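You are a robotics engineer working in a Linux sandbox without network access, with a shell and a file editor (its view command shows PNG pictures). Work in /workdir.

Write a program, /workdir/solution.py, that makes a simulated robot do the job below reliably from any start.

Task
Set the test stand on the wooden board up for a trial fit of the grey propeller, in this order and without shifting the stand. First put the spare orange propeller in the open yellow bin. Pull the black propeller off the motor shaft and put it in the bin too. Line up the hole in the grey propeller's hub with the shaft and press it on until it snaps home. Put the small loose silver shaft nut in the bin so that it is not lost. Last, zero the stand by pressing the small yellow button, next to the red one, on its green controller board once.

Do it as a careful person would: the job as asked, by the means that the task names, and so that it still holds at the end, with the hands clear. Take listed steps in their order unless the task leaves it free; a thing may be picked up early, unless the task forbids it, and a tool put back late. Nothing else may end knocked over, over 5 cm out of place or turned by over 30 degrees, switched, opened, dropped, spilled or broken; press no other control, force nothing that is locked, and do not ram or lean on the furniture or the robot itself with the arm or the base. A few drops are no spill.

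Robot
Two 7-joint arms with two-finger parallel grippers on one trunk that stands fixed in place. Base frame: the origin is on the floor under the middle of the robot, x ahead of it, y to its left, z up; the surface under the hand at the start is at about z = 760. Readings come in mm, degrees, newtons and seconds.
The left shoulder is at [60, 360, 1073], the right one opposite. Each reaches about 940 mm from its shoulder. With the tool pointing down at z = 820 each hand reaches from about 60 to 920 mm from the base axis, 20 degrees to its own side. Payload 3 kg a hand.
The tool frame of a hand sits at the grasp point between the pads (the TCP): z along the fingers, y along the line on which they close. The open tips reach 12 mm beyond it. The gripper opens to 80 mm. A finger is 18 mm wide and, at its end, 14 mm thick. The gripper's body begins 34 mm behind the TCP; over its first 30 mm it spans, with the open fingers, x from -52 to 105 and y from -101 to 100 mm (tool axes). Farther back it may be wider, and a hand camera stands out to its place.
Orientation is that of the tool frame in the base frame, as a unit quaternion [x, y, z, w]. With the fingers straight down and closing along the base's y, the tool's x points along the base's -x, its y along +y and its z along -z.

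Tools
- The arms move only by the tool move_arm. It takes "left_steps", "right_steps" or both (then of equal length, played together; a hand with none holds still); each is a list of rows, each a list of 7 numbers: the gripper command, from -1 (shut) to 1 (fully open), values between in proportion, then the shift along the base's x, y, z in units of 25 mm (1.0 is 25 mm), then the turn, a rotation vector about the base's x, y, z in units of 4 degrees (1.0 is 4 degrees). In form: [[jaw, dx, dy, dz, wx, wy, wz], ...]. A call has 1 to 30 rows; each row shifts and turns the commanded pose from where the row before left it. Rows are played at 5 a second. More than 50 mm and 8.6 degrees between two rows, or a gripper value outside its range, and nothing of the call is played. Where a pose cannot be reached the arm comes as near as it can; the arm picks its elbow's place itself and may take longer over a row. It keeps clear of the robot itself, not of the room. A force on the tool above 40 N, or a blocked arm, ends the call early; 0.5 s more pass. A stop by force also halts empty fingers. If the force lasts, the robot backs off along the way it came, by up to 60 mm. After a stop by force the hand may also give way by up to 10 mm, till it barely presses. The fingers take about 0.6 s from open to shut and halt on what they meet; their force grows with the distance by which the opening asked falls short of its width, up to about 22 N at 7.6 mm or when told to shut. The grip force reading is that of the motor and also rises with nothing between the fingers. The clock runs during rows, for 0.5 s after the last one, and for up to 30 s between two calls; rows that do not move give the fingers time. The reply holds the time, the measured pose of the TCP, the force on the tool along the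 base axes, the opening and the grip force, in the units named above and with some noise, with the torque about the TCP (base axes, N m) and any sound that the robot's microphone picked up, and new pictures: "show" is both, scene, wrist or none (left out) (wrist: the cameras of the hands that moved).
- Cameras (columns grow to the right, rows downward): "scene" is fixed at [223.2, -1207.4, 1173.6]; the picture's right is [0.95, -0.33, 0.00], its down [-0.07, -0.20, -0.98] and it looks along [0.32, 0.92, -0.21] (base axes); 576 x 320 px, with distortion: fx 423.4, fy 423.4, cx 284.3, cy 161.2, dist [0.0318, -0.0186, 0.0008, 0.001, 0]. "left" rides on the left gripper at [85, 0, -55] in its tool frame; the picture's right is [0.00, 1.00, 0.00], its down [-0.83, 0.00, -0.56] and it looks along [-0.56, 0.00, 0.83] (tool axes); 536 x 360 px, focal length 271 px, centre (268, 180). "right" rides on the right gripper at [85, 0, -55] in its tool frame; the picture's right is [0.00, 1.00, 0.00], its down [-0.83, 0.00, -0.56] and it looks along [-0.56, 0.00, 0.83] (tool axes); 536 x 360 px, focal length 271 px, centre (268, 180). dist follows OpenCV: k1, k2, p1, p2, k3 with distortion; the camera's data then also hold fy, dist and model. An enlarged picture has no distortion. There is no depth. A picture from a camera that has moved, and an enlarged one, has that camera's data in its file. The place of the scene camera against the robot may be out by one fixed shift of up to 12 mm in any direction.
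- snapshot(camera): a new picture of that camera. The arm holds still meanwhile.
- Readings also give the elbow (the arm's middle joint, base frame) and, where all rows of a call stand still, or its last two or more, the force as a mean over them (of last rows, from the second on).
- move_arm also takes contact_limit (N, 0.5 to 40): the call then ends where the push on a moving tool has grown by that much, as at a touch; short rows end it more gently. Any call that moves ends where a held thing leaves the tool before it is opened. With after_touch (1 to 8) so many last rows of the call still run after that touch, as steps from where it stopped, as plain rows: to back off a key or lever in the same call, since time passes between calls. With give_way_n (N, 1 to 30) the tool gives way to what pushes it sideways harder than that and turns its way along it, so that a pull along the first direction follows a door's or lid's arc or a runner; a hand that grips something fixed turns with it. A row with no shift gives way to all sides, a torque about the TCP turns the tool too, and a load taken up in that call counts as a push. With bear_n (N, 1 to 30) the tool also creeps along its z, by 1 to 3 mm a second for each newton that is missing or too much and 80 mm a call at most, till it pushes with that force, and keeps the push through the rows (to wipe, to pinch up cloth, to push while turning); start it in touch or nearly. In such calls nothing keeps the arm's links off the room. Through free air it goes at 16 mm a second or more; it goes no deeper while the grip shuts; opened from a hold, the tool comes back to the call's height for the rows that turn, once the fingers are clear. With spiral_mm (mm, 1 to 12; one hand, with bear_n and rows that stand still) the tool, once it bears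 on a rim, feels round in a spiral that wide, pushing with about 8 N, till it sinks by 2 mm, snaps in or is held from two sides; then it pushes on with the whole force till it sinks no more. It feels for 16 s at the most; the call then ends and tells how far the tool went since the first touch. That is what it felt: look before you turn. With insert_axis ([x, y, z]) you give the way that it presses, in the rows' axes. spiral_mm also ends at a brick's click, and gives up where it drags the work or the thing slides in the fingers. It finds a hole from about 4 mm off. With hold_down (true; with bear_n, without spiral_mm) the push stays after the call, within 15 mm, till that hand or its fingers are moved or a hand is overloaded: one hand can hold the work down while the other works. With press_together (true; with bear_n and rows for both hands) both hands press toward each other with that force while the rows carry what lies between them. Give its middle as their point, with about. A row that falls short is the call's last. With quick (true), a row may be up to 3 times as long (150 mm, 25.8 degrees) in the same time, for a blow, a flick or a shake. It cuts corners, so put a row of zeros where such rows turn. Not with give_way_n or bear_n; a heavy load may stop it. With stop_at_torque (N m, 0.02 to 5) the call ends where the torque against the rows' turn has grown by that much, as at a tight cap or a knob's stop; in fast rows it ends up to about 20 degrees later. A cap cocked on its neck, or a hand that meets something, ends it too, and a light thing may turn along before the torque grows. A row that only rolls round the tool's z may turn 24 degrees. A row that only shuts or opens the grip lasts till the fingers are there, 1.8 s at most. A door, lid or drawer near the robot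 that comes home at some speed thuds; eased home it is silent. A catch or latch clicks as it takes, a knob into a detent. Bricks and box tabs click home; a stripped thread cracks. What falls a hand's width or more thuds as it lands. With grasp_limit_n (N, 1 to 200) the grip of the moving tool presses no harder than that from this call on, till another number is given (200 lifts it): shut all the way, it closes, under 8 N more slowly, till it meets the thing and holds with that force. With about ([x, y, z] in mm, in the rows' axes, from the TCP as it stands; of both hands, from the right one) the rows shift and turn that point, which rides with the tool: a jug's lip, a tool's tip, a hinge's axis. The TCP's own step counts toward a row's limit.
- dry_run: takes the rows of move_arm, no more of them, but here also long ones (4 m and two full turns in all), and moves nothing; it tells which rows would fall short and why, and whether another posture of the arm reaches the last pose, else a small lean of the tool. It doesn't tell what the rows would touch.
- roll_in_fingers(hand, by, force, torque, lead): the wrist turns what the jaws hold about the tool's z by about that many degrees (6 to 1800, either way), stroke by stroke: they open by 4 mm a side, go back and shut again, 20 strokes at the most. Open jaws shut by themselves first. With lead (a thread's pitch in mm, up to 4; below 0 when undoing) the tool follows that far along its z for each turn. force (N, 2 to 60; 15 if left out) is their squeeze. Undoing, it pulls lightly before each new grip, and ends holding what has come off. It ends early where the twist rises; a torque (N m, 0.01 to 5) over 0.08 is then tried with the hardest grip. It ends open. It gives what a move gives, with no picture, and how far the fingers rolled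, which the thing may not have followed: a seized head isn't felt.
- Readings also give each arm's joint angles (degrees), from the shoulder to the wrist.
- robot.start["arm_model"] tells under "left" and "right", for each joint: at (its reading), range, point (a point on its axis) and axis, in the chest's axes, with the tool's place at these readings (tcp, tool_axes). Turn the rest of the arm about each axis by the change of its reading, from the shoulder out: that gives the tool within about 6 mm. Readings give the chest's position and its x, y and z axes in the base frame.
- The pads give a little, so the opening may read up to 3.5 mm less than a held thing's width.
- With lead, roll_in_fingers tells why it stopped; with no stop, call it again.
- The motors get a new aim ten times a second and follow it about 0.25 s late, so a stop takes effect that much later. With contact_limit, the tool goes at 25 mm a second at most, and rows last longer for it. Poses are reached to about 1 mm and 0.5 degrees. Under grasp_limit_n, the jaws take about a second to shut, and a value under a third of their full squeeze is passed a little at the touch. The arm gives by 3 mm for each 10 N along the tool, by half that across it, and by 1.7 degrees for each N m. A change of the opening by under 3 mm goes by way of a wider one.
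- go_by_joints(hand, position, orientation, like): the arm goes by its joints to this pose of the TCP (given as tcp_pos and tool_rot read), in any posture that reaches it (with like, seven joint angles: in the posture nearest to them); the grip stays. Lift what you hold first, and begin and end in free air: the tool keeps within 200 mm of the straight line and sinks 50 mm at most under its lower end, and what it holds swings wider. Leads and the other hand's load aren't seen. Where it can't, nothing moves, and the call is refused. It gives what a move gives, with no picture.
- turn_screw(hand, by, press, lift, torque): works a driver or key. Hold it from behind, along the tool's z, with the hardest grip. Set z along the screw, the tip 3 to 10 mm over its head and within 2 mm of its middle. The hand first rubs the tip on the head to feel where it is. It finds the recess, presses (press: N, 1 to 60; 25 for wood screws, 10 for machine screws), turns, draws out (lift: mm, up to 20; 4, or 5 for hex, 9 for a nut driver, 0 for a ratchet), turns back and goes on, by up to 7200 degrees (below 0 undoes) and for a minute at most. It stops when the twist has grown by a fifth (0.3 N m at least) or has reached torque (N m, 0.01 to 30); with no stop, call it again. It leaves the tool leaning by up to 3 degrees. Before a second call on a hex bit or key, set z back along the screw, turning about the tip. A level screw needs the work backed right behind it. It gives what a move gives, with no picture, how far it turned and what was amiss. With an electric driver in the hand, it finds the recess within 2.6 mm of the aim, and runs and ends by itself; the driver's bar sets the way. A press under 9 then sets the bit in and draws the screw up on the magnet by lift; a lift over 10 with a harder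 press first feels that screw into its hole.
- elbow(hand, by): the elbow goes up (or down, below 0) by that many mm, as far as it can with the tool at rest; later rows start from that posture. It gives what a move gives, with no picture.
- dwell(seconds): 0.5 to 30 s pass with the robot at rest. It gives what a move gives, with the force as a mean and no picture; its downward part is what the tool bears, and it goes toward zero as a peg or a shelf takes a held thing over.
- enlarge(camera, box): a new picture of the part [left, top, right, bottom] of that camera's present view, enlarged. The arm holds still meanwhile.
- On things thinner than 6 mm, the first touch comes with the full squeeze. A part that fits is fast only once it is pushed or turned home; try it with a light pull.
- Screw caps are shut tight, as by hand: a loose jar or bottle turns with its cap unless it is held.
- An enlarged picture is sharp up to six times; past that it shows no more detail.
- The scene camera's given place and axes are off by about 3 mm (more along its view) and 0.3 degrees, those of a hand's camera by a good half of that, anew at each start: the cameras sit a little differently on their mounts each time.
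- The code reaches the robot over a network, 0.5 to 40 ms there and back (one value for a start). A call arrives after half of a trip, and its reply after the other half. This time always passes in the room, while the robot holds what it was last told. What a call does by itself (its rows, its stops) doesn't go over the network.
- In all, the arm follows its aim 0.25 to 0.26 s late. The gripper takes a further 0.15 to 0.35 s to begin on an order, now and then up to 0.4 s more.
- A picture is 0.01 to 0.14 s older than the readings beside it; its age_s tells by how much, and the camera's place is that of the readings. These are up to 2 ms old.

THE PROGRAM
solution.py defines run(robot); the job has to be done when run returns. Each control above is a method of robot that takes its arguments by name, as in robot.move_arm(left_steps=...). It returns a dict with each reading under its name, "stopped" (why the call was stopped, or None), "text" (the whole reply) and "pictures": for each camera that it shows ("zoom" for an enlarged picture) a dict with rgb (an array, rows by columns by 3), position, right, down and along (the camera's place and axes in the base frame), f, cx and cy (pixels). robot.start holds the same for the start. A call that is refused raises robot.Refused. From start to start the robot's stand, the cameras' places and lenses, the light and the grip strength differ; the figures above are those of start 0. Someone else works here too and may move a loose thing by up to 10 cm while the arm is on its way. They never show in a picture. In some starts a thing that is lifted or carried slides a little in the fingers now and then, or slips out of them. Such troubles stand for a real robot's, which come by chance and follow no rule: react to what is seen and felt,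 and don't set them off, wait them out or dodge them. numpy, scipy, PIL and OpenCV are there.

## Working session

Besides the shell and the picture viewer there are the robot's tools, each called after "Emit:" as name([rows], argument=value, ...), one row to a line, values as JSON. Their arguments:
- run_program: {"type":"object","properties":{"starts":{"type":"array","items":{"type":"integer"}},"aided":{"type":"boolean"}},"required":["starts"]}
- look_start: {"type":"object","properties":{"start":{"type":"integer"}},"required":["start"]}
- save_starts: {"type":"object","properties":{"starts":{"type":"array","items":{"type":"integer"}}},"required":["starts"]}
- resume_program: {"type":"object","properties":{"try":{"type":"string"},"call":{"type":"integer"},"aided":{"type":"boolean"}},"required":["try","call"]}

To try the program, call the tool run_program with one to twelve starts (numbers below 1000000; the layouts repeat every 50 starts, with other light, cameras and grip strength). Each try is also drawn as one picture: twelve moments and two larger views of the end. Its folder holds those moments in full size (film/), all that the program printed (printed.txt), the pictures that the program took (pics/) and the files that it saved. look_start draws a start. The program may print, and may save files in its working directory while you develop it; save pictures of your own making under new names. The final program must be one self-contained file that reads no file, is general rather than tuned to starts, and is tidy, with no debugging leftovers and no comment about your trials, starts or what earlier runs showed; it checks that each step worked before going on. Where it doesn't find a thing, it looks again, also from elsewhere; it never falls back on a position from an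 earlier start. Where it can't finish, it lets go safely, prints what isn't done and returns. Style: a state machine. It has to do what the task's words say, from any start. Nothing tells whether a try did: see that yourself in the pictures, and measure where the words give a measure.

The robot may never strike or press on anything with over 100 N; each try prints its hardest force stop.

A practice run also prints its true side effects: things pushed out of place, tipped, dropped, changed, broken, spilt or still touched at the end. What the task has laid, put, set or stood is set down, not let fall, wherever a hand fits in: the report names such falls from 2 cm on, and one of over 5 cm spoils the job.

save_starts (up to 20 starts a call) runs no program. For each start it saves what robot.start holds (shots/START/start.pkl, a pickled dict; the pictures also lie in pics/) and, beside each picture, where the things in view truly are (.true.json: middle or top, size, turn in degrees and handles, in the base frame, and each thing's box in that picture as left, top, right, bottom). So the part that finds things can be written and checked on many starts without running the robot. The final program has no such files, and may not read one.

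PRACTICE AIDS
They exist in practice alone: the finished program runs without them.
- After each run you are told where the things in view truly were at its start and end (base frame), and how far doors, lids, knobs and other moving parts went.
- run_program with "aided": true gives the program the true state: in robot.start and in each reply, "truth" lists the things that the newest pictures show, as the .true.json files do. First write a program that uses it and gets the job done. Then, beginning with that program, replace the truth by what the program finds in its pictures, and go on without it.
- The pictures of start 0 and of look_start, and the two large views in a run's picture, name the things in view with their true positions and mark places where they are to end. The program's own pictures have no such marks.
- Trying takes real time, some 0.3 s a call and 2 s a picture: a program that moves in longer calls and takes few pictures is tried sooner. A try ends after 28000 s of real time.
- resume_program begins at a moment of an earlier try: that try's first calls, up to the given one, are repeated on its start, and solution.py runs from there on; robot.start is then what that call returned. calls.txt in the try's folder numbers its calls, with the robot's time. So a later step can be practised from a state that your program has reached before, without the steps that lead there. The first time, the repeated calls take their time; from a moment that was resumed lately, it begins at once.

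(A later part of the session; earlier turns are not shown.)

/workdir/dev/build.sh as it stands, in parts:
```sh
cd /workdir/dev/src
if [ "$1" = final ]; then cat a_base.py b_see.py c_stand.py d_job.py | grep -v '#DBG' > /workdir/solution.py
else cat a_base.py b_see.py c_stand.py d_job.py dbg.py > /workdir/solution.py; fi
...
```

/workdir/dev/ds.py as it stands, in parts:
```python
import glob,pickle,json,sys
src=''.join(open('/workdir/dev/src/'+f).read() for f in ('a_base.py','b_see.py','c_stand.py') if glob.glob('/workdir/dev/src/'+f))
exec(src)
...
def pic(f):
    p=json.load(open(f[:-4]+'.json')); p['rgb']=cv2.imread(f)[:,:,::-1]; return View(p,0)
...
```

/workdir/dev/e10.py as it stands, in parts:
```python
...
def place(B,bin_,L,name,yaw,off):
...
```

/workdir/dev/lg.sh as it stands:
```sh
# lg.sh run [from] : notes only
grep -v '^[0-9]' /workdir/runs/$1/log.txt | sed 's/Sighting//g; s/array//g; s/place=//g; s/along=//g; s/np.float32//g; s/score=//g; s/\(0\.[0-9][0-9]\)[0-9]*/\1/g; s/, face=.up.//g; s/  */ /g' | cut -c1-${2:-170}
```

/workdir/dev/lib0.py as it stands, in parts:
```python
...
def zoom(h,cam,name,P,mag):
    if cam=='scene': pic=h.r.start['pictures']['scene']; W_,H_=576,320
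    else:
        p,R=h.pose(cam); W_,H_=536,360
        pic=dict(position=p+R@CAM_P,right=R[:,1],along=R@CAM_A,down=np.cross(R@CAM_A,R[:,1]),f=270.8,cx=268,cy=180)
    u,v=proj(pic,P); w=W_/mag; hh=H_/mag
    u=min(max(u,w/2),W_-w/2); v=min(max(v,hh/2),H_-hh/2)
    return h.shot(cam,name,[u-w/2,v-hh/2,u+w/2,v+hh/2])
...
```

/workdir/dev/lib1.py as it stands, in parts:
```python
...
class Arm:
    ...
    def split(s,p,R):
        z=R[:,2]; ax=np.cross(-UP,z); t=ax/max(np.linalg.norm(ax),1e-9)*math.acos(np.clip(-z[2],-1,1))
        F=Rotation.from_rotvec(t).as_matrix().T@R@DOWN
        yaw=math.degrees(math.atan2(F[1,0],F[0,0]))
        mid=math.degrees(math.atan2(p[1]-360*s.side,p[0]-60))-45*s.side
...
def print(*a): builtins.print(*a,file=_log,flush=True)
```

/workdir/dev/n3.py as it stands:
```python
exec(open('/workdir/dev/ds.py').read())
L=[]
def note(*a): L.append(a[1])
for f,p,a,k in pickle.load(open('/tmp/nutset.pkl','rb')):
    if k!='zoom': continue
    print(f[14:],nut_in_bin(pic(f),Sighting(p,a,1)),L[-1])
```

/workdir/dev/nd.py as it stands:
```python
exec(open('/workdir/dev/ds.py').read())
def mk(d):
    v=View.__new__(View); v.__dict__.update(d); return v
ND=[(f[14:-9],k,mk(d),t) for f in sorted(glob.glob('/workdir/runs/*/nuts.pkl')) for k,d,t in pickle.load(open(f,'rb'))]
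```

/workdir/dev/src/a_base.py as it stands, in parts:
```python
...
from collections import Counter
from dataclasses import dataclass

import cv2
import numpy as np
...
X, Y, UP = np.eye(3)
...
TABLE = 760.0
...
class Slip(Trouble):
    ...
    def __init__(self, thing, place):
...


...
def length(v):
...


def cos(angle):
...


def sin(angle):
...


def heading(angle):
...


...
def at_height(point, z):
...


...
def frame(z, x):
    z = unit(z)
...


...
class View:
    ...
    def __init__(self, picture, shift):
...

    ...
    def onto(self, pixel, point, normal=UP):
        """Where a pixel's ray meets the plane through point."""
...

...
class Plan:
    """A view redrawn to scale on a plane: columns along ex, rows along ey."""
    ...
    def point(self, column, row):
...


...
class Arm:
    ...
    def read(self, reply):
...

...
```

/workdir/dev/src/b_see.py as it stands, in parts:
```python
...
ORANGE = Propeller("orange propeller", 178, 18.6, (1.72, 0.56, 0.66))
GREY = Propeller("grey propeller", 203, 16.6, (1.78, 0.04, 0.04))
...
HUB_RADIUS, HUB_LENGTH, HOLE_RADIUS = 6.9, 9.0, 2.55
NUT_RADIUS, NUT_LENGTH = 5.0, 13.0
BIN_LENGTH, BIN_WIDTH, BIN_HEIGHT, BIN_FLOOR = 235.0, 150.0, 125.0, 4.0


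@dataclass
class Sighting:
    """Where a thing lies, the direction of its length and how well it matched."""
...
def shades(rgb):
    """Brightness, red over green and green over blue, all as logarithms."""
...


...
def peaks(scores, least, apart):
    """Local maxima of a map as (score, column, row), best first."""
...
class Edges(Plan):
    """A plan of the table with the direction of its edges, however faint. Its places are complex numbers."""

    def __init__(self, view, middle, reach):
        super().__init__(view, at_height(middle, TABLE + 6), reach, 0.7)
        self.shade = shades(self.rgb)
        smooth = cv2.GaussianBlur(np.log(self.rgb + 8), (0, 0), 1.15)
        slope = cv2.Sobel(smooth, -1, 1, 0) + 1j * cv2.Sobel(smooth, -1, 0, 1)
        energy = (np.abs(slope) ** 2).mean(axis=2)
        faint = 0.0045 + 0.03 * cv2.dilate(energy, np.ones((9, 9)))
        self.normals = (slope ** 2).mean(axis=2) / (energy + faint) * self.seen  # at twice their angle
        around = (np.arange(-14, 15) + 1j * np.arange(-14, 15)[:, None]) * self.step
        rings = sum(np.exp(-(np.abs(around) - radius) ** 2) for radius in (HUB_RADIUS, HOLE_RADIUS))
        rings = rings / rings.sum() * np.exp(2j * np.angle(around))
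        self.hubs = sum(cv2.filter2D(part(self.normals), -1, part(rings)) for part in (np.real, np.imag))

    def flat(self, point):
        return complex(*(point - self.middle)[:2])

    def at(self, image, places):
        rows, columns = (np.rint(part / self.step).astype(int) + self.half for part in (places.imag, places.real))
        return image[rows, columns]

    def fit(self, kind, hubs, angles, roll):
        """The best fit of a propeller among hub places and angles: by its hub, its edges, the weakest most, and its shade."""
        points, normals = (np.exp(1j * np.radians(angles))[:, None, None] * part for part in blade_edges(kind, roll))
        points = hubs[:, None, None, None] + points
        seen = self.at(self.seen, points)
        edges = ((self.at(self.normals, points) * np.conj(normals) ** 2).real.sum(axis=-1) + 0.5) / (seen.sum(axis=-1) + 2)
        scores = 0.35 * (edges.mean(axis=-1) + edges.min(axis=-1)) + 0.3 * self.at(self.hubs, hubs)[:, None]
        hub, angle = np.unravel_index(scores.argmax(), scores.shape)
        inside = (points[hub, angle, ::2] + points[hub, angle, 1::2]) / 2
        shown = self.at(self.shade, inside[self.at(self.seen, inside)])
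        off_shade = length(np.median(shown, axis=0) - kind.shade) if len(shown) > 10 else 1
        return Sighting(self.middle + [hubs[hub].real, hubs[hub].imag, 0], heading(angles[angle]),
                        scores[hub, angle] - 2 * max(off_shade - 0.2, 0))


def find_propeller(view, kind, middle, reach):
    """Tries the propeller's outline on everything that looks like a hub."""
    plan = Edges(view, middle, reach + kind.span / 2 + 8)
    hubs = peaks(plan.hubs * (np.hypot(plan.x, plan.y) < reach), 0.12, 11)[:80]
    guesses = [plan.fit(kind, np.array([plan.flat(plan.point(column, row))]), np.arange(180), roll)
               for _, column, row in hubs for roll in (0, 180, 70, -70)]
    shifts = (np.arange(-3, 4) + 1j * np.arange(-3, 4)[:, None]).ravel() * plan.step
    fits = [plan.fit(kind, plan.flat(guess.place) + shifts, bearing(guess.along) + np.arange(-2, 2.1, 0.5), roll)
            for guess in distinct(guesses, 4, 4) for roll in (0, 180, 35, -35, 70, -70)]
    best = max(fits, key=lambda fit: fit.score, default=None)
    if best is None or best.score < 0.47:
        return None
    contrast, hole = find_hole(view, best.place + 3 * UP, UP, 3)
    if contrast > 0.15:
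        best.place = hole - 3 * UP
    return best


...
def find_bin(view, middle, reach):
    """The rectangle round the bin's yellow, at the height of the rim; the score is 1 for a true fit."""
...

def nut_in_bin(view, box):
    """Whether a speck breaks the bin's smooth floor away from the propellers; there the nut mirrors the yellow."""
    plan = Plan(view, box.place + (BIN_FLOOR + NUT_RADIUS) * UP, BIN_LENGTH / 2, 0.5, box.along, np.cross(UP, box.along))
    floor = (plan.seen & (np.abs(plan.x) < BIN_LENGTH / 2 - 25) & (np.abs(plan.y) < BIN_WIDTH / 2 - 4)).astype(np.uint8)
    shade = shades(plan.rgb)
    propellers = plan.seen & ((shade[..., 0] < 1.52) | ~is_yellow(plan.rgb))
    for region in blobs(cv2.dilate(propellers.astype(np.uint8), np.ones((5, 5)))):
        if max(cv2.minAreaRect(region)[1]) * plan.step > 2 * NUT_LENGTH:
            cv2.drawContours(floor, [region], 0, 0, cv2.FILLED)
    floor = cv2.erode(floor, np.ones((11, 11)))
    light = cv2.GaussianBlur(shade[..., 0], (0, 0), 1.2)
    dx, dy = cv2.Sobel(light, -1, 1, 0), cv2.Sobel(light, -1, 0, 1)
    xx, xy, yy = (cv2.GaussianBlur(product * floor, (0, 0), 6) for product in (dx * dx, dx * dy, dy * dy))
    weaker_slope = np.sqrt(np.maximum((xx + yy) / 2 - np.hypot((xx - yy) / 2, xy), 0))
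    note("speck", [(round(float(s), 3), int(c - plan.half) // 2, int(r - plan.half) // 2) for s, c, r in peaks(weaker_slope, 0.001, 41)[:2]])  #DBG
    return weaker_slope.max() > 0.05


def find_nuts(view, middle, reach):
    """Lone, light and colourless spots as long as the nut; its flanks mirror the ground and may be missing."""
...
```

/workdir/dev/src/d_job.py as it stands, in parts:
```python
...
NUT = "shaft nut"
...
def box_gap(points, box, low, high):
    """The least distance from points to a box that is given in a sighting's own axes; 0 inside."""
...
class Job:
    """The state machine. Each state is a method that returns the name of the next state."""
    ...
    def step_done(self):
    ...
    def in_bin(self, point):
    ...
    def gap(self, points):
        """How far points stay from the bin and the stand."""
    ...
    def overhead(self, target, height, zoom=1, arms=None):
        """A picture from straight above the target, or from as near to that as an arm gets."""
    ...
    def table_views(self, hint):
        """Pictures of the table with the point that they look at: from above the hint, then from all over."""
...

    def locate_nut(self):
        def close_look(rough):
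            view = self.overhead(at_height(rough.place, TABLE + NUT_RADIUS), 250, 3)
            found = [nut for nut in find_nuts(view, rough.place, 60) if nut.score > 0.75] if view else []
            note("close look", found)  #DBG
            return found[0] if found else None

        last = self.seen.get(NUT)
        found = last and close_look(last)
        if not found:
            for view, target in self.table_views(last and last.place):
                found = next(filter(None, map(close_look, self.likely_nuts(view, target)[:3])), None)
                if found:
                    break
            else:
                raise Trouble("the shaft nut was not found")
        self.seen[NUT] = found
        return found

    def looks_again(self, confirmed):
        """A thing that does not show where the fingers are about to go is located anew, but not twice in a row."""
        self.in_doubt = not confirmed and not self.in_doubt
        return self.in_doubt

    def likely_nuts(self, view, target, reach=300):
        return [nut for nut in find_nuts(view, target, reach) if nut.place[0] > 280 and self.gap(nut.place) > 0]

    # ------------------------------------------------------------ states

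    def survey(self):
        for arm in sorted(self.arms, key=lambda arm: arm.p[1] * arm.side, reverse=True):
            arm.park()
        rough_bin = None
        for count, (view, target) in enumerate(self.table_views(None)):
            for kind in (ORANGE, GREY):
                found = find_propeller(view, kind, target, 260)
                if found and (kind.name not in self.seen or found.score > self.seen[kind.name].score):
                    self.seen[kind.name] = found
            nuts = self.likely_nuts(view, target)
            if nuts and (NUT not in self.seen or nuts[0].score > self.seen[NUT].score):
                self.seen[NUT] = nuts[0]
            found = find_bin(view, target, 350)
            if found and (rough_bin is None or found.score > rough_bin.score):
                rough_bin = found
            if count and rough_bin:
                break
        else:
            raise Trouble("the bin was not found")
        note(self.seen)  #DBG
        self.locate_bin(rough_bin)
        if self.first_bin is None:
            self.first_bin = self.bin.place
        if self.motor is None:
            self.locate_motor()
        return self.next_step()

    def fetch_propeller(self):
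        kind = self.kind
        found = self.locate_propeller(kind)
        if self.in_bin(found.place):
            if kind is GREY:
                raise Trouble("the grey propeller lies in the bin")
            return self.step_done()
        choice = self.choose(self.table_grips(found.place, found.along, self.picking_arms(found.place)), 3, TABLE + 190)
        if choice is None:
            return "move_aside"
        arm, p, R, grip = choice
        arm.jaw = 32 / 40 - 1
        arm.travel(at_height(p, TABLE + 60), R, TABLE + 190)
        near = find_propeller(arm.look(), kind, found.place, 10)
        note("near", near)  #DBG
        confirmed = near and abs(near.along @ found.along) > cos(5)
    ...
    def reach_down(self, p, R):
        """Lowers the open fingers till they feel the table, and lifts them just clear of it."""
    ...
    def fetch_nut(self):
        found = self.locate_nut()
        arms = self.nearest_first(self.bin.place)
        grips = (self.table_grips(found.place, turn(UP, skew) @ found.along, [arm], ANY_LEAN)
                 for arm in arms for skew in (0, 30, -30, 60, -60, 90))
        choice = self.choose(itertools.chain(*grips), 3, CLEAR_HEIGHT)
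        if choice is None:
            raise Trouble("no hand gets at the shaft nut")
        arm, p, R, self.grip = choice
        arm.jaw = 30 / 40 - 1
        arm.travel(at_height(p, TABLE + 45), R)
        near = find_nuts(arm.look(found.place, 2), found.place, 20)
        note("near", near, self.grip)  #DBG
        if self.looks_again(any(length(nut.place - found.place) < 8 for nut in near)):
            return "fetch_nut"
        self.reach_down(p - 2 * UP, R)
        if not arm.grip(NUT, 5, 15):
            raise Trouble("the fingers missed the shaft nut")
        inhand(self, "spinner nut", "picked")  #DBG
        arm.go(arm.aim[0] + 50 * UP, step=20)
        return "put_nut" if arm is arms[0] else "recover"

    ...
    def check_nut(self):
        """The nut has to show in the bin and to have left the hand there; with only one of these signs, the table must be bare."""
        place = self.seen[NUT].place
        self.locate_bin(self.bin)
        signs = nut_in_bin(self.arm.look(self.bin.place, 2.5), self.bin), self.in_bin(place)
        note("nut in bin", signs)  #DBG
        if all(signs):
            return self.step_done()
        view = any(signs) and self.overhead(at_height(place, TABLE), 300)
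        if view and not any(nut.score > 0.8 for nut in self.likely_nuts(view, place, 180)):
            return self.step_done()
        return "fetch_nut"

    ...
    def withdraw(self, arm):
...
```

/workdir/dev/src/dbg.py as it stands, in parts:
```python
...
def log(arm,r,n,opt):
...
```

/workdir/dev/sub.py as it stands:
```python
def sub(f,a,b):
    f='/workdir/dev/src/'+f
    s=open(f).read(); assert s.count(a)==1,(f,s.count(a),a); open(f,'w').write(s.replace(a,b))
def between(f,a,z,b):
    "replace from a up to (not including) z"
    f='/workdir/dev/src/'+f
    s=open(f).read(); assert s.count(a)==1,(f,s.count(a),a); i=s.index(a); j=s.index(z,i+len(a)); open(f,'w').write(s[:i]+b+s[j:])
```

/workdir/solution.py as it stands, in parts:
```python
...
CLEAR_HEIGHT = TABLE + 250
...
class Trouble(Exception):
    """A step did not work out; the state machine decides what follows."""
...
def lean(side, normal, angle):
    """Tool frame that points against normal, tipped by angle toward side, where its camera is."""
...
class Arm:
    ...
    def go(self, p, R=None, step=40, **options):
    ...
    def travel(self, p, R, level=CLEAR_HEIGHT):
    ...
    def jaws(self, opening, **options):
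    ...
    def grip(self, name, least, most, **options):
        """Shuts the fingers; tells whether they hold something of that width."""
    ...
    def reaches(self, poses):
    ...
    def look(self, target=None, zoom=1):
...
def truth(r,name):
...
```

View /workdir/dev/m.png

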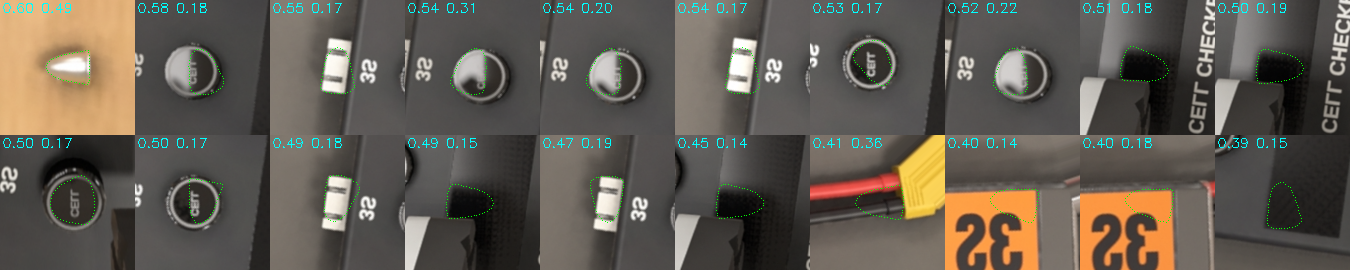

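```bash
cd /workdir; cat > /tmp/e.py <<'EOF'
exec(open('/workdir/dev/sub.py').read())
sub('a_base.py','from dataclasses import dataclass\n','from dataclasses import dataclass\nfrom functools import cached_property\n')
sub('b_see.py','''NUT_RADIUS, NUT_LENGTH = 5.0, 13.0
''','''NUT_RADIUS, NUT_LENGTH = 5.0, 13.0
NUT_PROFILE = [(-6.4, 5.0), (-5.6, 5.0), (-2.4, 4.5), (1.5, 3.8), (4.3, 2.7), (5.8, 1.5), (6.4, 0.5)]  # along its axis, radius
NUT_DIP = 26  # of its axis, when it rests on its cone
''')
between('b_see.py','''    def __init__(self, view, middle, reach):
        super().__init__''','''    def flat(self''','''    def __init__(self, view, middle, reach, step):
        super().__init__(view, at_height(middle, TABLE + 6), reach, step)
        self.shade = shades(self.rgb)
        smooth = cv2.GaussianBlur(np.log(self.rgb + 8), (0, 0), 1.15)
        slope = cv2.Sobel(smooth, -1, 1, 0) + 1j * cv2.Sobel(smooth, -1, 0, 1)
        energy = (np.abs(slope) ** 2).mean(axis=2)
        faint = 0.0045 + 0.03 * cv2.dilate(energy, np.ones((9, 9)))
        self.normals = (slope ** 2).mean(axis=2) / (energy + faint) * self.seen  # at twice their angle

    @cached_property
    def hubs(self):
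        """How much each place looks like a hub with its bore."""
        around = (np.arange(-14, 15) + 1j * np.arange(-14, 15)[:, None]) * self.step
        rings = sum(np.exp(-(np.abs(around) - radius) ** 2) for radius in (HUB_RADIUS, HOLE_RADIUS))
        rings = rings / rings.sum() * np.exp(2j * np.angle(around))
        return sum(cv2.filter2D(part(self.normals), -1, part(rings)) for part in (np.real, np.imag))

''')
sub('b_see.py','reach + kind.span / 2 + 8)','reach + kind.span / 2 + 8, 0.7)')
s=open('/workdir/dev/src/b_see.py').read()
i=s.index('    floor = cv2.erode(floor, np.ones((11, 11)))')
s=s[:i]+'''    weaker, _ = edge_strengths(shade[..., :1], cv2.erode(floor, np.ones((11, 11))), 6)
    note("speck", [(round(float(s), 3), int(c - plan.half) // 2, int(r - plan.half) // 2) for s, c, r in peaks(weaker, 0.001, 41)[:2]])  #DBG
    return weaker.max() > 0.055


def find_specks(view, middle, reach):
    """Small things that lie alone on the table."""
    plan = Plan(view, at_height(middle, TABLE + NUT_RADIUS), reach + 25, 1)
    weaker, stronger = edge_strengths(shades(plan.rgb), cv2.erode(plan.seen.astype(np.uint8), np.ones((7, 7))), 5)
    ring = (np.abs(np.hypot(*np.mgrid[-23:24, -23:24]) - 19.5) < 3.5).astype(np.float32)
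    around = cv2.filter2D(stronger, -1, ring / ring.sum())
    alone = (weaker - around) / (weaker + around + 0.1) * (np.hypot(plan.x, plan.y) < reach)
    return [Sighting(plan.point(column, row), X, score) for score, column, row in peaks(alone, 0.05, 15)]


def nut_outline(axis, sight):
    """Points on the nut's outline and the normals there, as they fall on the table along a line of sight."""
    ring = np.array([heading(angle) for angle in range(0, 360, 15)]) @ frame(axis, np.cross(axis, sight + X)).T
    body = np.vstack([ahead * axis + radius * ring for ahead, radius in NUT_PROFILE])
    hull = cv2.convexHull((body - body[:, 2:] * sight / sight[2])[:, :2].astype(np.float32))[:, 0] @ [1, 1j]
    hull = np.append(hull, hull[0])
    way = np.append(0, np.cumsum(np.abs(np.diff(hull))))
    points = np.interp(np.linspace(0, way[-1], 48, endpoint=False), way, hull)
    return points, 1j * np.exp(1j * np.angle(np.roll(points, -1) - np.roll(points, 1)))


def fit_nut(view, place):
    """The best fit of the nut near a place: lying, resting on its cone or upright. It mirrors the ground, so only edges count."""
    plan = Edges(view, place, 45, 0.3)
    places = (np.arange(-8.4, 8.5, 0.6) + 1j * np.arange(-8.4, 8.5, 0.6)[:, None]).ravel()
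    fits = []
    for angle, dip in [(0, -90), *itertools.product(range(0, 360, 10), (0, NUT_DIP))]:
        points, normals = nut_outline(heading(angle) * cos(dip) - UP * sin(dip), plan.middle - view.origin)
        sectors = (plan.at(plan.normals, places[:, None] + points) * np.conj(normals) ** 2).real.reshape(-1, 6, 8).mean(axis=2)
        scores = 0.7 * sectors.mean(axis=1) + 0.3 * sectors.min(axis=1)
        fits.append((scores.max(), places[scores.argmax()], angle, points))
    score, middle, angle, points = max(fits, key=lambda fit: fit[0])
    beside = middle + points + np.arange(3, 12)[:, None] * np.exp(1j * np.angle(points))
    note("nut fit", round(score, 2), round(np.abs(plan.at(plan.normals, beside)).mean(), 2))  #DBG
    return Sighting(plan.middle + [middle.real, middle.imag, 0], heading(angle), score - LONE * np.abs(plan.at(plan.normals, beside)).mean())
'''
s=s.replace('''def nut_in_bin(view''','''def edge_strengths(image, mask, window):
    """How much an image changes about each place in its calmest and in its busiest direction."""
    smooth = cv2.GaussianBlur(image, (0, 0), 1)
    dx, dy = (np.atleast_3d(cv2.Sobel(smooth, -1, *way)) for way in ((1, 0), (0, 1)))
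    xx, xy, yy = (cv2.GaussianBlur(product.sum(axis=2) * mask, (0, 0), window) for product in (dx * dx, dx * dy, dy * dy))
    return [np.sqrt(np.maximum((xx + yy) / 2 + sign * np.hypot((xx - yy) / 2, xy), 0)) for sign in (-1, 1)]


def nut_in_bin(view''')
open('/workdir/dev/src/b_see.py','w').write(s)
EOF
python /tmp/e.py; python dev/n3.py | cut -c1-80;  cat > /tmp/v.py <<'EOF'
exec(open('/workdir/dev/nd.py').read())
L=[];LONE=0
def note(*a): L.append(a[1:])
for kind in ('close','near'):
    P=[(v,np.array(t['centre'])) for n,k,v,t in ND if k==kind][:30]
    print(kind,' '.join('%.2f/%.2f/%.0f'%(*(lambda r:(*L[-1],length((r.place-c)[:2])))(fit_nut(v,c+[3,2,0])),) for v,c in P))
N=[]
for f in sorted(glob.glob('/workdir/runs/039_start12/pics/*zoom.png')):
    v=pic(f)
    if int(f.split('/')[-1][:3])<190 or v.axes[2,2]>-0.8: continue
    m=v.onto(v.centre,UP*(TABLE+5))
    for s in find_specks(v,m,70)[:2]:
        if length((s.place-[651,-257,0])[:2])>15: fit_nut(v,s.place); N.append(L[-1])
print(' '.join('%.2f/%.2f'%x for x in sorted(N,reverse=True)[:25]))
EOF
time python /tmp/v.py
```

```text
030_start1/pics/222_zoom.png True [(0.132, 0, 62), (0.034, 54, 58)]
030_start3/pics/213_zoom.png True [(0.122, 1, 62), (0.034, 48, -63)]
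030_start6/pics/164_zoom.png True [(0.165, 0, 60), (0.026, -85, -2)]
030_start7/pics/188_zoom.png True [(0.157, -2, 67), (0.036, 48, 12)]
034_start10/pics/235_zoom.png True [(0.106, -2, 54), (0.029, 54, -37)]
034_start3/pics/226_zoom.png True [(0.155, -3, 57), (0.034, 46, -63)]
034_start8/pics/238_zoom.png True [(0.129, -2, 60), (0.025, 44, -63)]
034_start9/pics/211_zoom.png True [(0.1, 1, 57), (0.031, 48, -62)]
037_start0/pics/279_zoom.png True [(0.123, 6, 58), (0.027, 44, -63)]
037_start2/pics/290_zoom.png True [(0.066, 0, 62), (0.023, -87, -55)]
037_start3/pics/356_zoom.png True [(0.144, 6, 56), (0.038, 47, -62)]
038_start0/pics/472_zoom.png False [(0.024, 43, -62), (0.021, 53, -35)]
038_start0/pics/513_zoom.png False [(0.026, 45, -62), (0.021, -86, 56)]
038_start0/pics/549_zoom.png False [(0.024, 43, -62), (0.022, 52, -34)]
038_start0/pics/591_zoom.png False [(0.026, 45, -62), (0.02, 52, -35)]
038_start1/pics/426_zoom.png False [(0.034, 45, -62), (0.026, 55, -3)]
close 0.73/0.41/1 0.68/0.38/1 0.75/0.37/1 0.67/0.34/0 0.67/0.30/4 0.66/0.32/1 0.76/0.44/1 0.59/0.34/4 0.61/0.38/0 0.77/0.36/1 0.67/0.39/0 0.63/0.40/3 0.58/0.39/0 0.63/0.46/1 0.68/0.35/2 0.55/0.32/1 0.86/0.40/0 0.78/0.31/1 0.76/0.38/0 0.75/0.41/1 0.71/0.39/1 0.80/0.36/2 0.65/0.37/2 0.52/0.31/1 0.59/0.34/1 0.69/0.24/2 0.68/0.31/1 0.57/0.35/0 0.54/0.29/2 0.50/0.33/3
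near 0.08/0.14/8 0.74/0.40/0 0.79/0.38/0 0.87/0.41/1 0.53/0.38/0 0.63/0.42/0 0.76/0.43/0 0.80/0.46/2 0.64/0.35/1 0.87/0.37/1 0.70/0.38/1 0.81/0.39/0 0.69/0.37/1 0.61/0.38/2 0.32/0.28/8 0.49/0.42/3 0.51/0.42/2 0.53/0.31/1 0.58/0.42/3 0.68/0.50/3 0.70/0.36/0 0.89/0.36/1 0.69/0.35/1 0.72/0.34/0 0.76/0.58/2 0.76/0.37/1 0.20/0.38/11 0.71/0.35/1 0.70/0.35/1 0.75/0.35/1
0.65/0.40 0.60/0.30 0.59/0.27 0.58/0.31 0.58/0.31 0.54/0.47 0.54/0.45 0.54/0.33 0.53/0.45 0.51/0.53 0.51/0.50 0.51/0.45 0.49/0.32 0.48/0.54 0.47/0.43 0.43/0.51 0.43/0.51 0.42/0.52 0.42/0.25 0.41/0.46 0.40/0.51 0.40/0.44 0.40/0.27 0.39/0.45 0.38/0.36
real	0m18.590s
user	0m17.565s
sys	0m1.212s
```

```bash
cd /workdir; cat > /tmp/e.py <<'EOF'
exec(open('/workdir/dev/sub.py').read())
s=open('/workdir/dev/src/b_see.py').read()
i=s.index('        fits.append((scores.max(), places')
s=s[:i]+'''        fits.append(Sighting(plan.place(places[scores.argmax()]), heading(angle), scores.max()))
    return max(fits, key=lambda fit: fit.score)
'''
open('/workdir/dev/src/b_see.py','w').write(s)
sub('b_see.py','Edges(view, place, 45, 0.3)','Edges(view, place, 35, 0.3)')
sub('b_see.py','''    def at(self, image''','''    def place(self, flat):
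        return self.middle + [flat.real, flat.imag, 0]

    def at(self, image''')
sub('b_see.py','''        return Sighting(self.middle + [hubs[hub].real, hubs[hub].imag, 0], heading(angles[angle]),
                        scores[hub, angle] - 2 * max(off_shade - 0.2, 0))''','''        return Sighting(self.place(hubs[hub]), heading(angles[angle]), scores[hub, angle] - 2 * max(off_shade - 0.2, 0))''')
between('d_job.py','    def locate_nut(self):','    def looks_again(','''    def locate_nut(self):
        last = self.seen.get(NUT)
        for view, target in self.table_views(last and last.place):
            found = self.spot_nut(view, target, last.place if last else target)
            if found:
                self.seen[NUT] = found
                return found
        raise Trouble("the shaft nut was not found")

    def spot_nut(self, view, target, expected):
        """Enlarges specks of the present view till one has the nut's outline; the farther off, the better it has to fit."""
        def distance(sighting):
            return length((sighting.place - expected)[:2])

        specks = [speck for speck in find_specks(view, target, 300) if speck.place[0] > 280 and self.gap(speck.place) > 0]
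        for speck in sorted(specks, key=lambda speck: distance(speck) / 1000 - speck.score)[:8]:
            found = fit_nut(self.arm.look(speck.place, 6), speck.place)
            note("speck", speck.place, "%.2f %.2f %.0f" % (speck.score, found.score, distance(found)))  #DBG
            if found.score > 0.42 + distance(found) / 2000:
                return found
        return None

''')
between('d_job.py','    def likely_nuts(self','    # ------------------------------------------------------------ states','')
between('d_job.py','            nuts = self.likely_nuts(view, target)','            found = find_bin(view, target, 350)','''            found = NUT not in self.seen and self.spot_nut(view, target, target)
            if found:
                self.seen[NUT] = found
''')
between('d_job.py','        near = find_nuts(arm.look(found.place, 2)','        if not arm.grip(NUT','''        near = fit_nut(arm.look(found.place, 2), found.place)
        note("near", near, self.grip)  #DBG
        if self.looks_again(near.score > 0.42):
            return "fetch_nut"
        if near.score > 0.42:
            p = p + (near.place - found.place) / 2
        self.reach_down(p - 2 * UP, R)
''')
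between('d_job.py','        view = any(signs) and self.overhead','            return self.step_done()\n        return "fetch_nut"','''        view = any(signs) and self.overhead(at_height(place, TABLE), 420)
        if view and not self.spot_nut(view, place, place):
''')
EOF
python /tmp/e.py; cat > dev/t_nut.py <<'EOF'


import random
def run(robot):
    job=Job(robot)
    rnd=random.Random(int(robot.start['pictures']['left']['rgb'].sum()))
    job.survey()
    home=job.seen[NUT].place.copy(); D=[]
    def true(): return truth(robot.snapshot(camera=job.arm.name),'spinner nut')
    others=[(job.seen[k.name],k) for k in (ORANGE,GREY) if k.name in job.seen]
    for n in range(N):
      try:
        last=job.seen[NUT].place
        v=job.overhead(at_height(last,TABLE),420); t=true()
        c=np.array(t['centre']) if t else np.zeros(3)
        note('NUT',n,c,t and t['tilt'],'off %.0f'%length(c-last))
        sp=[s for s in find_specks(v,last,300) if s.place[0]>280 and job.gap(s.place)>0]
        for s in sorted(sp,key=lambda s:length((s.place-last)[:2])/1000-s.score)[:(8 if n%3==0 else 3)]:
            z=job.arm.look(s.place,6); f=fit_nut(z,s.place); e=length((f.place-c)[:2])
            note('  CAND','TRUE' if e<10 else 'false',s.place[:2],'%.2f %.2f d=%.0f e=%.1f'%(s.score,f.score,length((f.place-last)[:2]),e))
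            D.append((dict(z.__dict__),s.place,s.score,c,last))
        pickle.dump(D,open('cands.pkl','wb'))
        if t and job.in_bin(c): break
        nxt=job.fetch_nut(); note('RESULT',nxt,job.arm.width)
        arm=job.arm
        if not arm.load: continue
        for _ in range(500):
            spot=home+(heading(rnd.uniform(0,360))*rnd.uniform(20,130) if n%2 else heading(rnd.uniform(-10,100))*rnd.uniform(70,200))
            R=lean(heading(rnd.uniform(120,240)),UP,rnd.choice((0,20,-20)))
            p=at_height(spot,TABLE+rnd.uniform(25,70))
            if spot[0]<home[0]+100 and job.gap(at_height(spot,TABLE+5))>35 and job.fits(arm,p,R,4) and all(box_gap(at_height(spot,TABLE+6),s,[-k.span/2,-8,-9],[k.span/2,8,9])>35 for s,k in others) and arm.reaches(arm.way(p,R,CLEAR_HEIGHT)): break
        arm.travel(p,R); arm.jaws(30); arm.go(at_height(arm.p,CLEAR_HEIGHT)); job.seen[NUT]=Sighting(p,X,0)
      except Trouble as tr:
        note('TROUBLE',tr)
        if isinstance(tr,Slip): job.seen[NUT]=Sighting(tr.place,X,0)
        for a in job.arms: a.load=None; job.withdraw(a)
        if 'not found' in str(tr) or 'no hand' in str(tr): break
N=7
EOF
bash dev/build.sh; cat dev/t_nut.py >> solution.py
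```

```text
1555 /workdir/solution.py
```

Emit:
run_program(starts=[15,21,22,23], aided=true)

```text
start 15: the program ran to its end; ended at 120 s after 93 calls; force stops 0; side effects: none; picture: runs/041_start15/film.png
truly, at the start (base frame, mm): orange propeller middle [500.0, -220.0, 765.0], turned -90.0 degrees; parts bin middle [500.0, 230.0, 822.0], turned -90.0 degrees; motor bell middle [777.0, -63.0, 874.0], turned to 0.0 degrees (shut 0.0, open 360.0); black propeller middle [761.0, -47.0, 874.0], turned -134.0 degrees; spinner nut middle [593.0, -120.0, 765.0], turned -90.0 degrees; marker pen middle [410.0, -400.0, 769.0], turned -90.0 degrees; 4 mm hex key middle [680.0, -415.0, 762.0], turned -70.0 degrees; pliers middle [735.0, 267.0, 768.0], turned -8.0 degrees; big battery middle [780.0, -180.0, 781.0], turned 148.0 degrees; small battery middle [735.0, -530.0, 778.0], turned 178.0 degrees; logger's USB plug middle [807.0, -399.0, 764.0], turned 96.0 degrees
truly, at the end (base frame, mm): orange propeller middle [500.0, -220.0, 765.0], turned -90.0 degrees; parts bin middle [500.0, 230.0, 822.0], turned -90.0 degrees; motor bell middle [777.0, -63.0, 874.0], turned to 0.0 degrees (shut 0.0, open 360.0); black propeller middle [761.0, -47.0, 874.0], turned -134.0 degrees; spinner nut middle [667.0, -92.0, 765.0], turned 75.0 degrees; marker pen middle [410.0, -400.0, 769.0], turned -90.0 degrees; 4 mm hex key middle [680.0, -415.0, 762.0], turned -70.0 degrees; plug adapter middle [731.0, 396.0, 764.0], turned -75.0 degrees; pliers middle [735.0, 267.0, 768.0], turned -8.0 degrees; small battery middle [735.0, -530.0, 778.0], turned 178.0 degrees
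truly, parts that move: motor bell turns from 0 (shut) to 360 (open) degrees: 0 at the start, 0 to 0 on the way, 0 at the end; zero button slides from 0 (shut) to 1 (open) mm: -0 at the start, -0 to -0 on the way, -0 at the end

start 21: the program ran to its end; ended at 151 s after 154 calls; force stops 0; side effects: none; picture: runs/041_start21/film.png
truly, at the start (base frame, mm): orange propeller middle [450.0, -220.0, 765.0], turned -90.0 degrees; parts bin middle [450.0, 230.0, 822.0], turned -90.0 degrees; motor bell middle [727.0, -63.0, 874.0], turned to 0.0 degrees (shut 0.0, open 360.0); black propeller middle [711.0, -47.0, 874.0], turned -134.0 degrees; spinner nut middle [543.0, -120.0, 765.0], turned -90.0 degrees; pliers middle [685.0, 267.0, 768.0], turned -8.0 degrees; motor wire middle [830.0, -22.0, 796.0]; motor wire middle [830.0, -18.0, 792.0]; motor wire middle [833.0, -26.0, 796.0]; sleeved power module middle [824.0, 12.0, 773.0], turned 161.0 degrees; module plug middle [783.0, -31.0, 773.0], turned 106.0 degrees; module lead middle [807.0, -21.0, 774.0]; taped harness middle [831.0, -40.0, 794.0]; grey propeller middle [480.0, 0.0, 765.0], turned 0.0 degrees; big battery middle [730.0, -180.0, 781.0], turned 148.0 degrees; jumper wire middle [874.0, -98.0, 830.0]
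truly, at the end (base frame, mm): orange propeller middle [450.0, -220.0, 765.0], turned -90.0 degrees; parts bin middle [450.0, 230.0, 822.0], turned -90.0 degrees; motor bell middle [727.0, -63.0, 874.0], turned to 0.0 degrees (shut 0.0, open 360.0); black propeller middle [711.0, -47.0, 874.0], turned -134.0 degrees; spinner nut middle [587.0, 294.0, 765.0], turned 71.0 degrees; marker pen middle [360.0, -400.0, 769.0], turned -90.0 degrees; 4 mm hex key middle [630.0, -415.0, 762.0], turned -70.0 degrees; plug adapter middle [681.0, 396.0, 764.0], turned -75.0 degrees; pliers middle [685.0, 267.0, 768.0], turned -8.0 degrees; small battery middle [685.0, -530.0, 778.0], turned 178.0 degrees; logger's USB plug middle [757.0, -399.0, 764.0], turned 96.0 degrees; big battery middle [730.0, -180.0, 781.0], turned 148.0 degrees
truly, parts that move: motor bell turns from 0 (shut) to 360 (open) degrees: 0 at the start, 0 to 0 on the way, 0 at the end; cell key slides from 0 (shut) to 2 (open) mm: -0 at the start, -0 to -0 on the way, -0 at the end

start 22: the program ran to its end; ended at 296 s after 249 calls; force stops 1, the hardest at 40 N; side effects: none; picture: runs/041_start22/film.png
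truly, at the start (base frame, mm): orange propeller middle [500.0, -270.0, 765.0], turned -90.0 degrees; parts bin middle [500.0, 180.0, 822.0], turned -90.0 degrees; motor bell middle [777.0, -113.0, 874.0], turned to 0.0 degrees (shut 0.0, open 360.0); black propeller middle [761.0, -97.0, 874.0], turned -134.0 degrees; spinner nut middle [593.0, -170.0, 765.0], turned -90.0 degrees; marker pen middle [410.0, -450.0, 769.0], turned -90.0 degrees; 4 mm hex key middle [680.0, -465.0, 762.0], turned -70.0 degrees; pliers middle [735.0, 217.0, 768.0], turned -8.0 degrees; plug adapter middle [731.0, 347.0, 764.0], turned -75.0 degrees
truly, at the end (base frame, mm): orange propeller middle [500.0, -270.0, 765.0], turned -90.0 degrees; parts bin middle [500.0, 180.0, 822.0], turned -90.0 degrees; motor bell middle [777.0, -113.0, 874.0], turned to 0.0 degrees (shut 0.0, open 360.0); black propeller middle [761.0, -97.0, 874.0], turned -134.0 degrees; spinner nut middle [640.0, 13.0, 765.0], turned 51.0 degrees; grey propeller middle [530.0, -50.0, 765.0], turned 0.0 degrees; module plug middle [833.0, -81.0, 773.0], turned 106.0 degrees; marker pen middle [410.0, -450.0, 769.0], turned -90.0 degrees; motor wire middle [880.0, -72.0, 796.0]; pliers middle [735.0, 217.0, 768.0], turned -8.0 degrees; motor wire middle [880.0, -68.0, 792.0]; motor wire middle [883.0, -76.0, 796.0]; taped harness middle [881.0, -89.0, 794.0]; sleeved power module middle [874.0, -38.0, 773.0], turned 161.0 degrees; thrust stand middle [867.0, -165.0, 825.0], turned -90.0 degrees; big battery middle [780.0, -230.0, 781.0], turned 148.0 degrees
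truly, parts that move: motor bell turns from 0 (shut) to 360 (open) degrees: 0 at the start, 0 to 0 on the way, 0 at the end

start 23: the program ran to its end; ended at 320 s after 261 calls; force stops 0; side effects: spinner nut was let fall 4 cm into its place; picture: runs/041_start23/film.png
truly, at the start (base frame, mm): orange propeller middle [500.0, -220.0, 765.0], turned -90.0 degrees; parts bin middle [500.0, 230.0, 822.0], turned -90.0 degrees; motor bell middle [777.0, -63.0, 874.0], turned to 0.0 degrees (shut 0.0, open 360.0); black propeller middle [761.0, -47.0, 874.0], turned -134.0 degrees; spinner nut middle [593.0, -120.0, 765.0], turned -90.0 degrees; marker pen middle [410.0, -400.0, 769.0], turned -90.0 degrees; pliers middle [735.0, 267.0, 768.0], turned -8.0 degrees; 4 mm hex key middle [680.0, -415.0, 762.0], turned -70.0 degrees; plug adapter middle [731.0, 397.0, 764.0], turned -75.0 degrees; grey propeller middle [530.0, 0.0, 765.0], turned 0.0 degrees
truly, at the end (base frame, mm): orange propeller middle [500.0, -220.0, 765.0], turned -90.0 degrees; parts bin middle [500.0, 230.0, 822.0], turned -90.0 degrees; motor bell middle [777.0, -63.0, 874.0], turned to 0.0 degrees (shut 0.0, open 360.0); black propeller middle [761.0, -47.0, 874.0], turned -134.0 degrees; spinner nut middle [694.0, 41.0, 765.0], turned 71.0 degrees; module plug middle [833.0, -31.0, 773.0], turned 106.0 degrees; motor wire middle [880.0, -22.0, 796.0]; motor wire middle [880.0, -18.0, 792.0]; module lead middle [857.0, -21.0, 774.0]; motor wire middle [883.0, -26.0, 796.0]; grey propeller middle [530.0, 0.0, 765.0], turned 0.0 degrees; taped harness middle [881.0, -39.0, 794.0]; sleeved power module middle [874.0, 12.0, 773.0], turned 161.0 degrees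; thrust stand middle [867.0, -115.0, 825.0], turned -90.0 degrees; marker pen middle [410.0, -400.0, 769.0], turned -90.0 degrees; jumper wire middle [911.0, -102.0, 824.0]
truly, parts that move: motor bell turns from 0 (shut) to 360 (open) degrees: 0 at the start, 0 to 0 on the way, 0 at the end; zero button slides from 0 (shut) to 1 (open) mm: -0 at the start, -0 to -0 on the way, -0 at the end
```

```bash
cd /workdir; for s in 15 21 22 23; do echo == $s; grep -E '^(NUT|RESULT|TROUBLE|  CAND TRUE|near)' runs/041_start$s/log.txt | sed 's/near.*score=np.float64(\(0...\).*lean=/near \1 /; s/  CAND TRUE \[.*\]/T/; s/  */ /g'| cut -c1-110 | paste -sd' ' | sed 's/NUT/\nNUT/g'; done; cat runs/041_*/log.txt | grep 'CAND false' | sed 's/.*\[/[/; s/\]/] |/' | sort -t'|' -k2.8 -r | head -14; grep -B3 -A3 'passed its limit' runs/041_start22/log.txt | cut -c1-170
```

```text
== 15

NUT 0 [ 593. -120. 765.] 90 off 2 T 0.35 0.62 d=1 e=1.2 near 0.52 0) RESULT put_nut 9.0 
NUT 1 [690. -30. 765.] 90 off 59 T 0.49 0.82 d=37 e=1.4 near 0.29 -20) RESULT fetch_nut 30.0 
NUT 2 [667. -92. 765.] 90 off 67 T 0.45 0.78 d=67 e=0.0 TROUBLE no hand gets at the shaft nut
== 21

NUT 0 [ 543. -120. 765.] 90 off 1 T 0.48 0.65 d=0 e=0.8 near 0.71 0) RESULT put_nut 8.8 
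NUT 1 [630. 12. 765.] 116 off 44 T 0.45 0.61 d=15 e=1.1 near 0.67 0) TROUBLE the fingers missed the shaft nut 
NUT 2 [587. 294. 765.] 90 off 284 TROUBLE no hand gets at the shaft nut
== 22

NUT 0 [ 593. -170. 765.] 90 off 3 T 0.43 0.60 d=1 e=2.5 near 0.65 0) RESULT put_nut 9.2 
NUT 1 [ 649. -100. 765.] 116 off 35 T 0.26 0.60 d=3 e=2.0 near 0.88 0) RESULT put_nut 9.1 
NUT 2 [ 572. -196. 767.] 0 off 49 T 0.48 0.68 d=18 e=4.4 near 0.49 0) RESULT put_nut 8.4 
NUT 3 [666. -96. 767.] 0 off 47 T 0.31 0.51 d=7 e=1.4 near 0.67 -20) RESULT put_nut 8.7 
NUT 4 [ 535. -140. 767.] 0 off 63 T 0.44 0.70 d=7 e=3.4 near 0.11 0) RESULT fetch_nut 29.8 
NUT 5 [451. -89. 767.] 0 off 99 T 0.35 0.61 d=99 e=3.9 near 0.46 0) RESULT put_nut 8.8 
NUT 6 [ 592. -233. 765.] 90 off 75 T 0.46 0.78 d=41 e=1.1 near 0.59 20) RESULT put_nut 8.6
== 23

NUT 0 [ 593. -120. 765.] 90 off 4 T 0.46 0.62 d=3 e=0.8 near 0.64 0) RESULT put_nut 9.0 
NUT 1 [660. -43. 765.] 116 off 52 T 0.21 0.72 d=4 e=0.9 near 0.86 0) RESULT put_nut 9.4 
NUT 2 [ 613. -209. 765.] 90 off 39 T 0.35 0.61 d=4 e=1.0 near 0.63 20) RESULT put_nut 9.3 
NUT 3 [650. -60. 765.] 90 off 30 T 0.32 0.78 d=12 e=0.7 near 0.83 -20) RESULT put_nut 9.3 
NUT 4 [600. -54. 765.] 90 off 34 T 0.50 0.71 d=4 e=0.4 near 0.43 0) RESULT put_nut 9.2 
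NUT 5 [641. -79. 765.] 116 off 53 T 0.17 0.53 d=20 e=0.5 near 0.62 -20) RESULT put_nut 9.4 
NUT 6 [ 628. -154. 765.] 116 off 62 T 0.06 0.53 d=4 e=2.1 near 0.52 0) RESULT put_nut 9.1
[ 416.  -336.4] | 0.34 0.51 d=275 e=278.7
[ 499.  -222.4] | 0.18 0.51 d=133 e=136.4
[ 500.8 -222.2] | 0.30 0.50 d=231 e=267.2
[ 501.9 -270.8] | 0.21 0.50 d=225 e=223.6
[ 499.7 -221.1] | 0.24 0.50 d=211 e=218.1
[ 501.5 -270.5] | 0.18 0.49 d=238 e=238.5
[ 450.2 -221.4] | 0.36 0.49 d=136 e=135.3
[ 448.6 -222. ] | 0.43 0.48 d=287 e=294.2
[ 417.8 -336.4] | 0.30 0.48 d=277 e=277.6
[ 500.  -221.1] | 0.24 0.48 d=139 e=142.6
[ 500.4 -271.4] | 0.36 0.48 d=134 e=133.5
[ 501.6 -221.8] | 0.34 0.47 d=269 e=209.7
[ 404.5 -387.8] | 0.29 0.47 d=248 e=238.7
[ 499.8 -271.8] | 0.31 0.47 d=133 e=135.4
114 left 16 [ 549.3 -190.   811.1] F [ 0.  -0.4  0.2] w 9.1 J [ 48  48   2  90 -30  31  68]   
116 left 4 [ 549.3 -190.   811.1] F [-0.8  0.2  0.5] w 30.2 J [ 48  48   2  90 -30  31  69]   
118 left 6 [ 546.2 -189.4 1007.7] F [ 0.1 -0.8 -0.1] w 30.2 J [ 46  30   6  90 -23  48  60]   
119 left 2 [ 547.9 -188.4 1019.9] F [0.5 0.5 0.2] w 30.2 J [ 46  29   6  89 -23  51  60]  stopped in row 2 (right hand): the force on the tool passed its limit at 40 N (t
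parked left [ 480.6  380.8 1080.7]
123 right 9 [ 589.5 -189.6 1089.7] F [0.4 0.3 0.2] w 80.2 J [  8  23   8  82   7 107  16]   
NUT 2 [ 572. -196.  767.] 0 off 49
```

```bash
cd /workdir; grep -A22 '^NUT 1' runs/041_start21/log.txt | cut -c1-190; ls runs/041_start21/pics | tail -45 | head -24 | paste -sd' '; cat runs/041_start21/calls.txt | sed -n 68,82p | cut -c1-200
```

```text
NUT 1 [630.  12. 765.] 116 off 44
  CAND TRUE [629.6  15. ] 0.45 0.61 d=15 e=1.1
  CAND false [ 448.6 -222. ] 0.43 0.48 d=287 e=294.2
  CAND false [478.6  -0. ] 0.26 0.45 d=155 e=150.7
85 right 4 [ 614.7   32.9 1085.3] F [-0.5 -0.2  0.5] w 80.1 J [ 28  29  22  80 -43  86 -65]   
speck [629.6  16.  765. ] 0.46 0.62 15
86 right 1 [ 614.7   33.  1085.3] F [-0.8  0.   0.8] w 80.1 J [ 28  29  22  80 -43  86 -65]   
parked right [ 480.4 -380.7 1079.5]
93 left 19 [629.7  12.5 802.3] F [-0.6  0.3  0.9] w 29.6 J [ 21  43  12  98 -13  41 -30]   
near Sighting(place=array([632.6,  16. , 766. ]), along=array([ 0.5, -0.9,  0. ]), score=np.float64(0.6741070191123963)) Grip(hub=array([-0.,  0.,  8.]), lean=0)
94 left 3 [630.9  14.7 781.8] F [-0.2  0.   1.1] w 29.6 J [ 21  45  11  98 -13  39 -31]   
96 left 10 [631.2  14.5 772.4] F [ 0.5 -0.3  1.1] w 29.6 J [ 21  46  11  97 -13  38 -31]  stopped in row 8 (left hand): the force on the tool changed by as much as was asked; the c {'contact
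97 left 2 [631.2  14.5 773.3] F [-0.3  0.   0.1] w 29.6 J [ 21  46  11  97 -13  38 -31]   
98 left 4 [630.4  14.2 773.4] F [-0.7 -0.4 -0.1] w 0.0 J [ 21  46  11  97 -13  38 -31]  stopped in row 4 (left hand): the held thing left the tool; the commanded pose is now the  
TROUBLE the fingers missed the shaft nut
100 left 4 [630.4  14.2 773.4] F [-0.4 -0.1 -0.3] w 23.9 J [ 21  46  11  97 -13  38 -31]   
102 left 5 [630.2  14.1 798.9] F [ 0.5 -0.5 -0.6] w 23.9 J [ 20  43  12  98 -12  40 -32]   
104 left 8 [ 628.3   13.2 1080. ] F [ 0.9 -1.2  0.1] w 23.9 J [ 17  22  17  89  -6  70 -35]   
parked left [ 478.5  381.3 1079.8]
111 left 23 [ 609.2  -20.8 1084.8] F [-0.3 -0.4 -0.6] w 23.9 J [ 27  27  22  83 -43  85 -64]   
NUT 2 [587. 294. 765.] 90 off 284
  CAND false [571. -98.] 0.08 0.23 d=122 e=389.9
  CAND false [478.   2.] 0.11 0.43 d=150 e=311.9
140_zoom.png 141_zoom.json 141_zoom.png 142_zoom.json 142_zoom.png 143_zoom.json 143_zoom.png 144_zoom.json 144_zoom.png 150_right.json 150_right.png 151_zoom.json 151_zoom.png 152_zoom.json 152_zoom.png 153_zoom.json 153_zoom.png 154_zoom.json 154_zoom.png 155_zoom.json 155_zoom.png 156_zoom.json 156_zoom.png 157_zoom.json
68 84.9 s enlarge
69 85.8 s move_arm
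70 88.2 s go_by_joints
71 88.3 s dry_run
72 92.6 s move_arm
73 92.6 s enlarge
74 93.9 s move_arm
75 96.0 s move_arm
76 96.9 s move_arm
77 98.4 s move_arm
78 100.3 s move_arm
79 101.8 s move_arm
80 103.9 s move_arm
81 106.1 s go_by_joints
82 106.1 s dry_run
```

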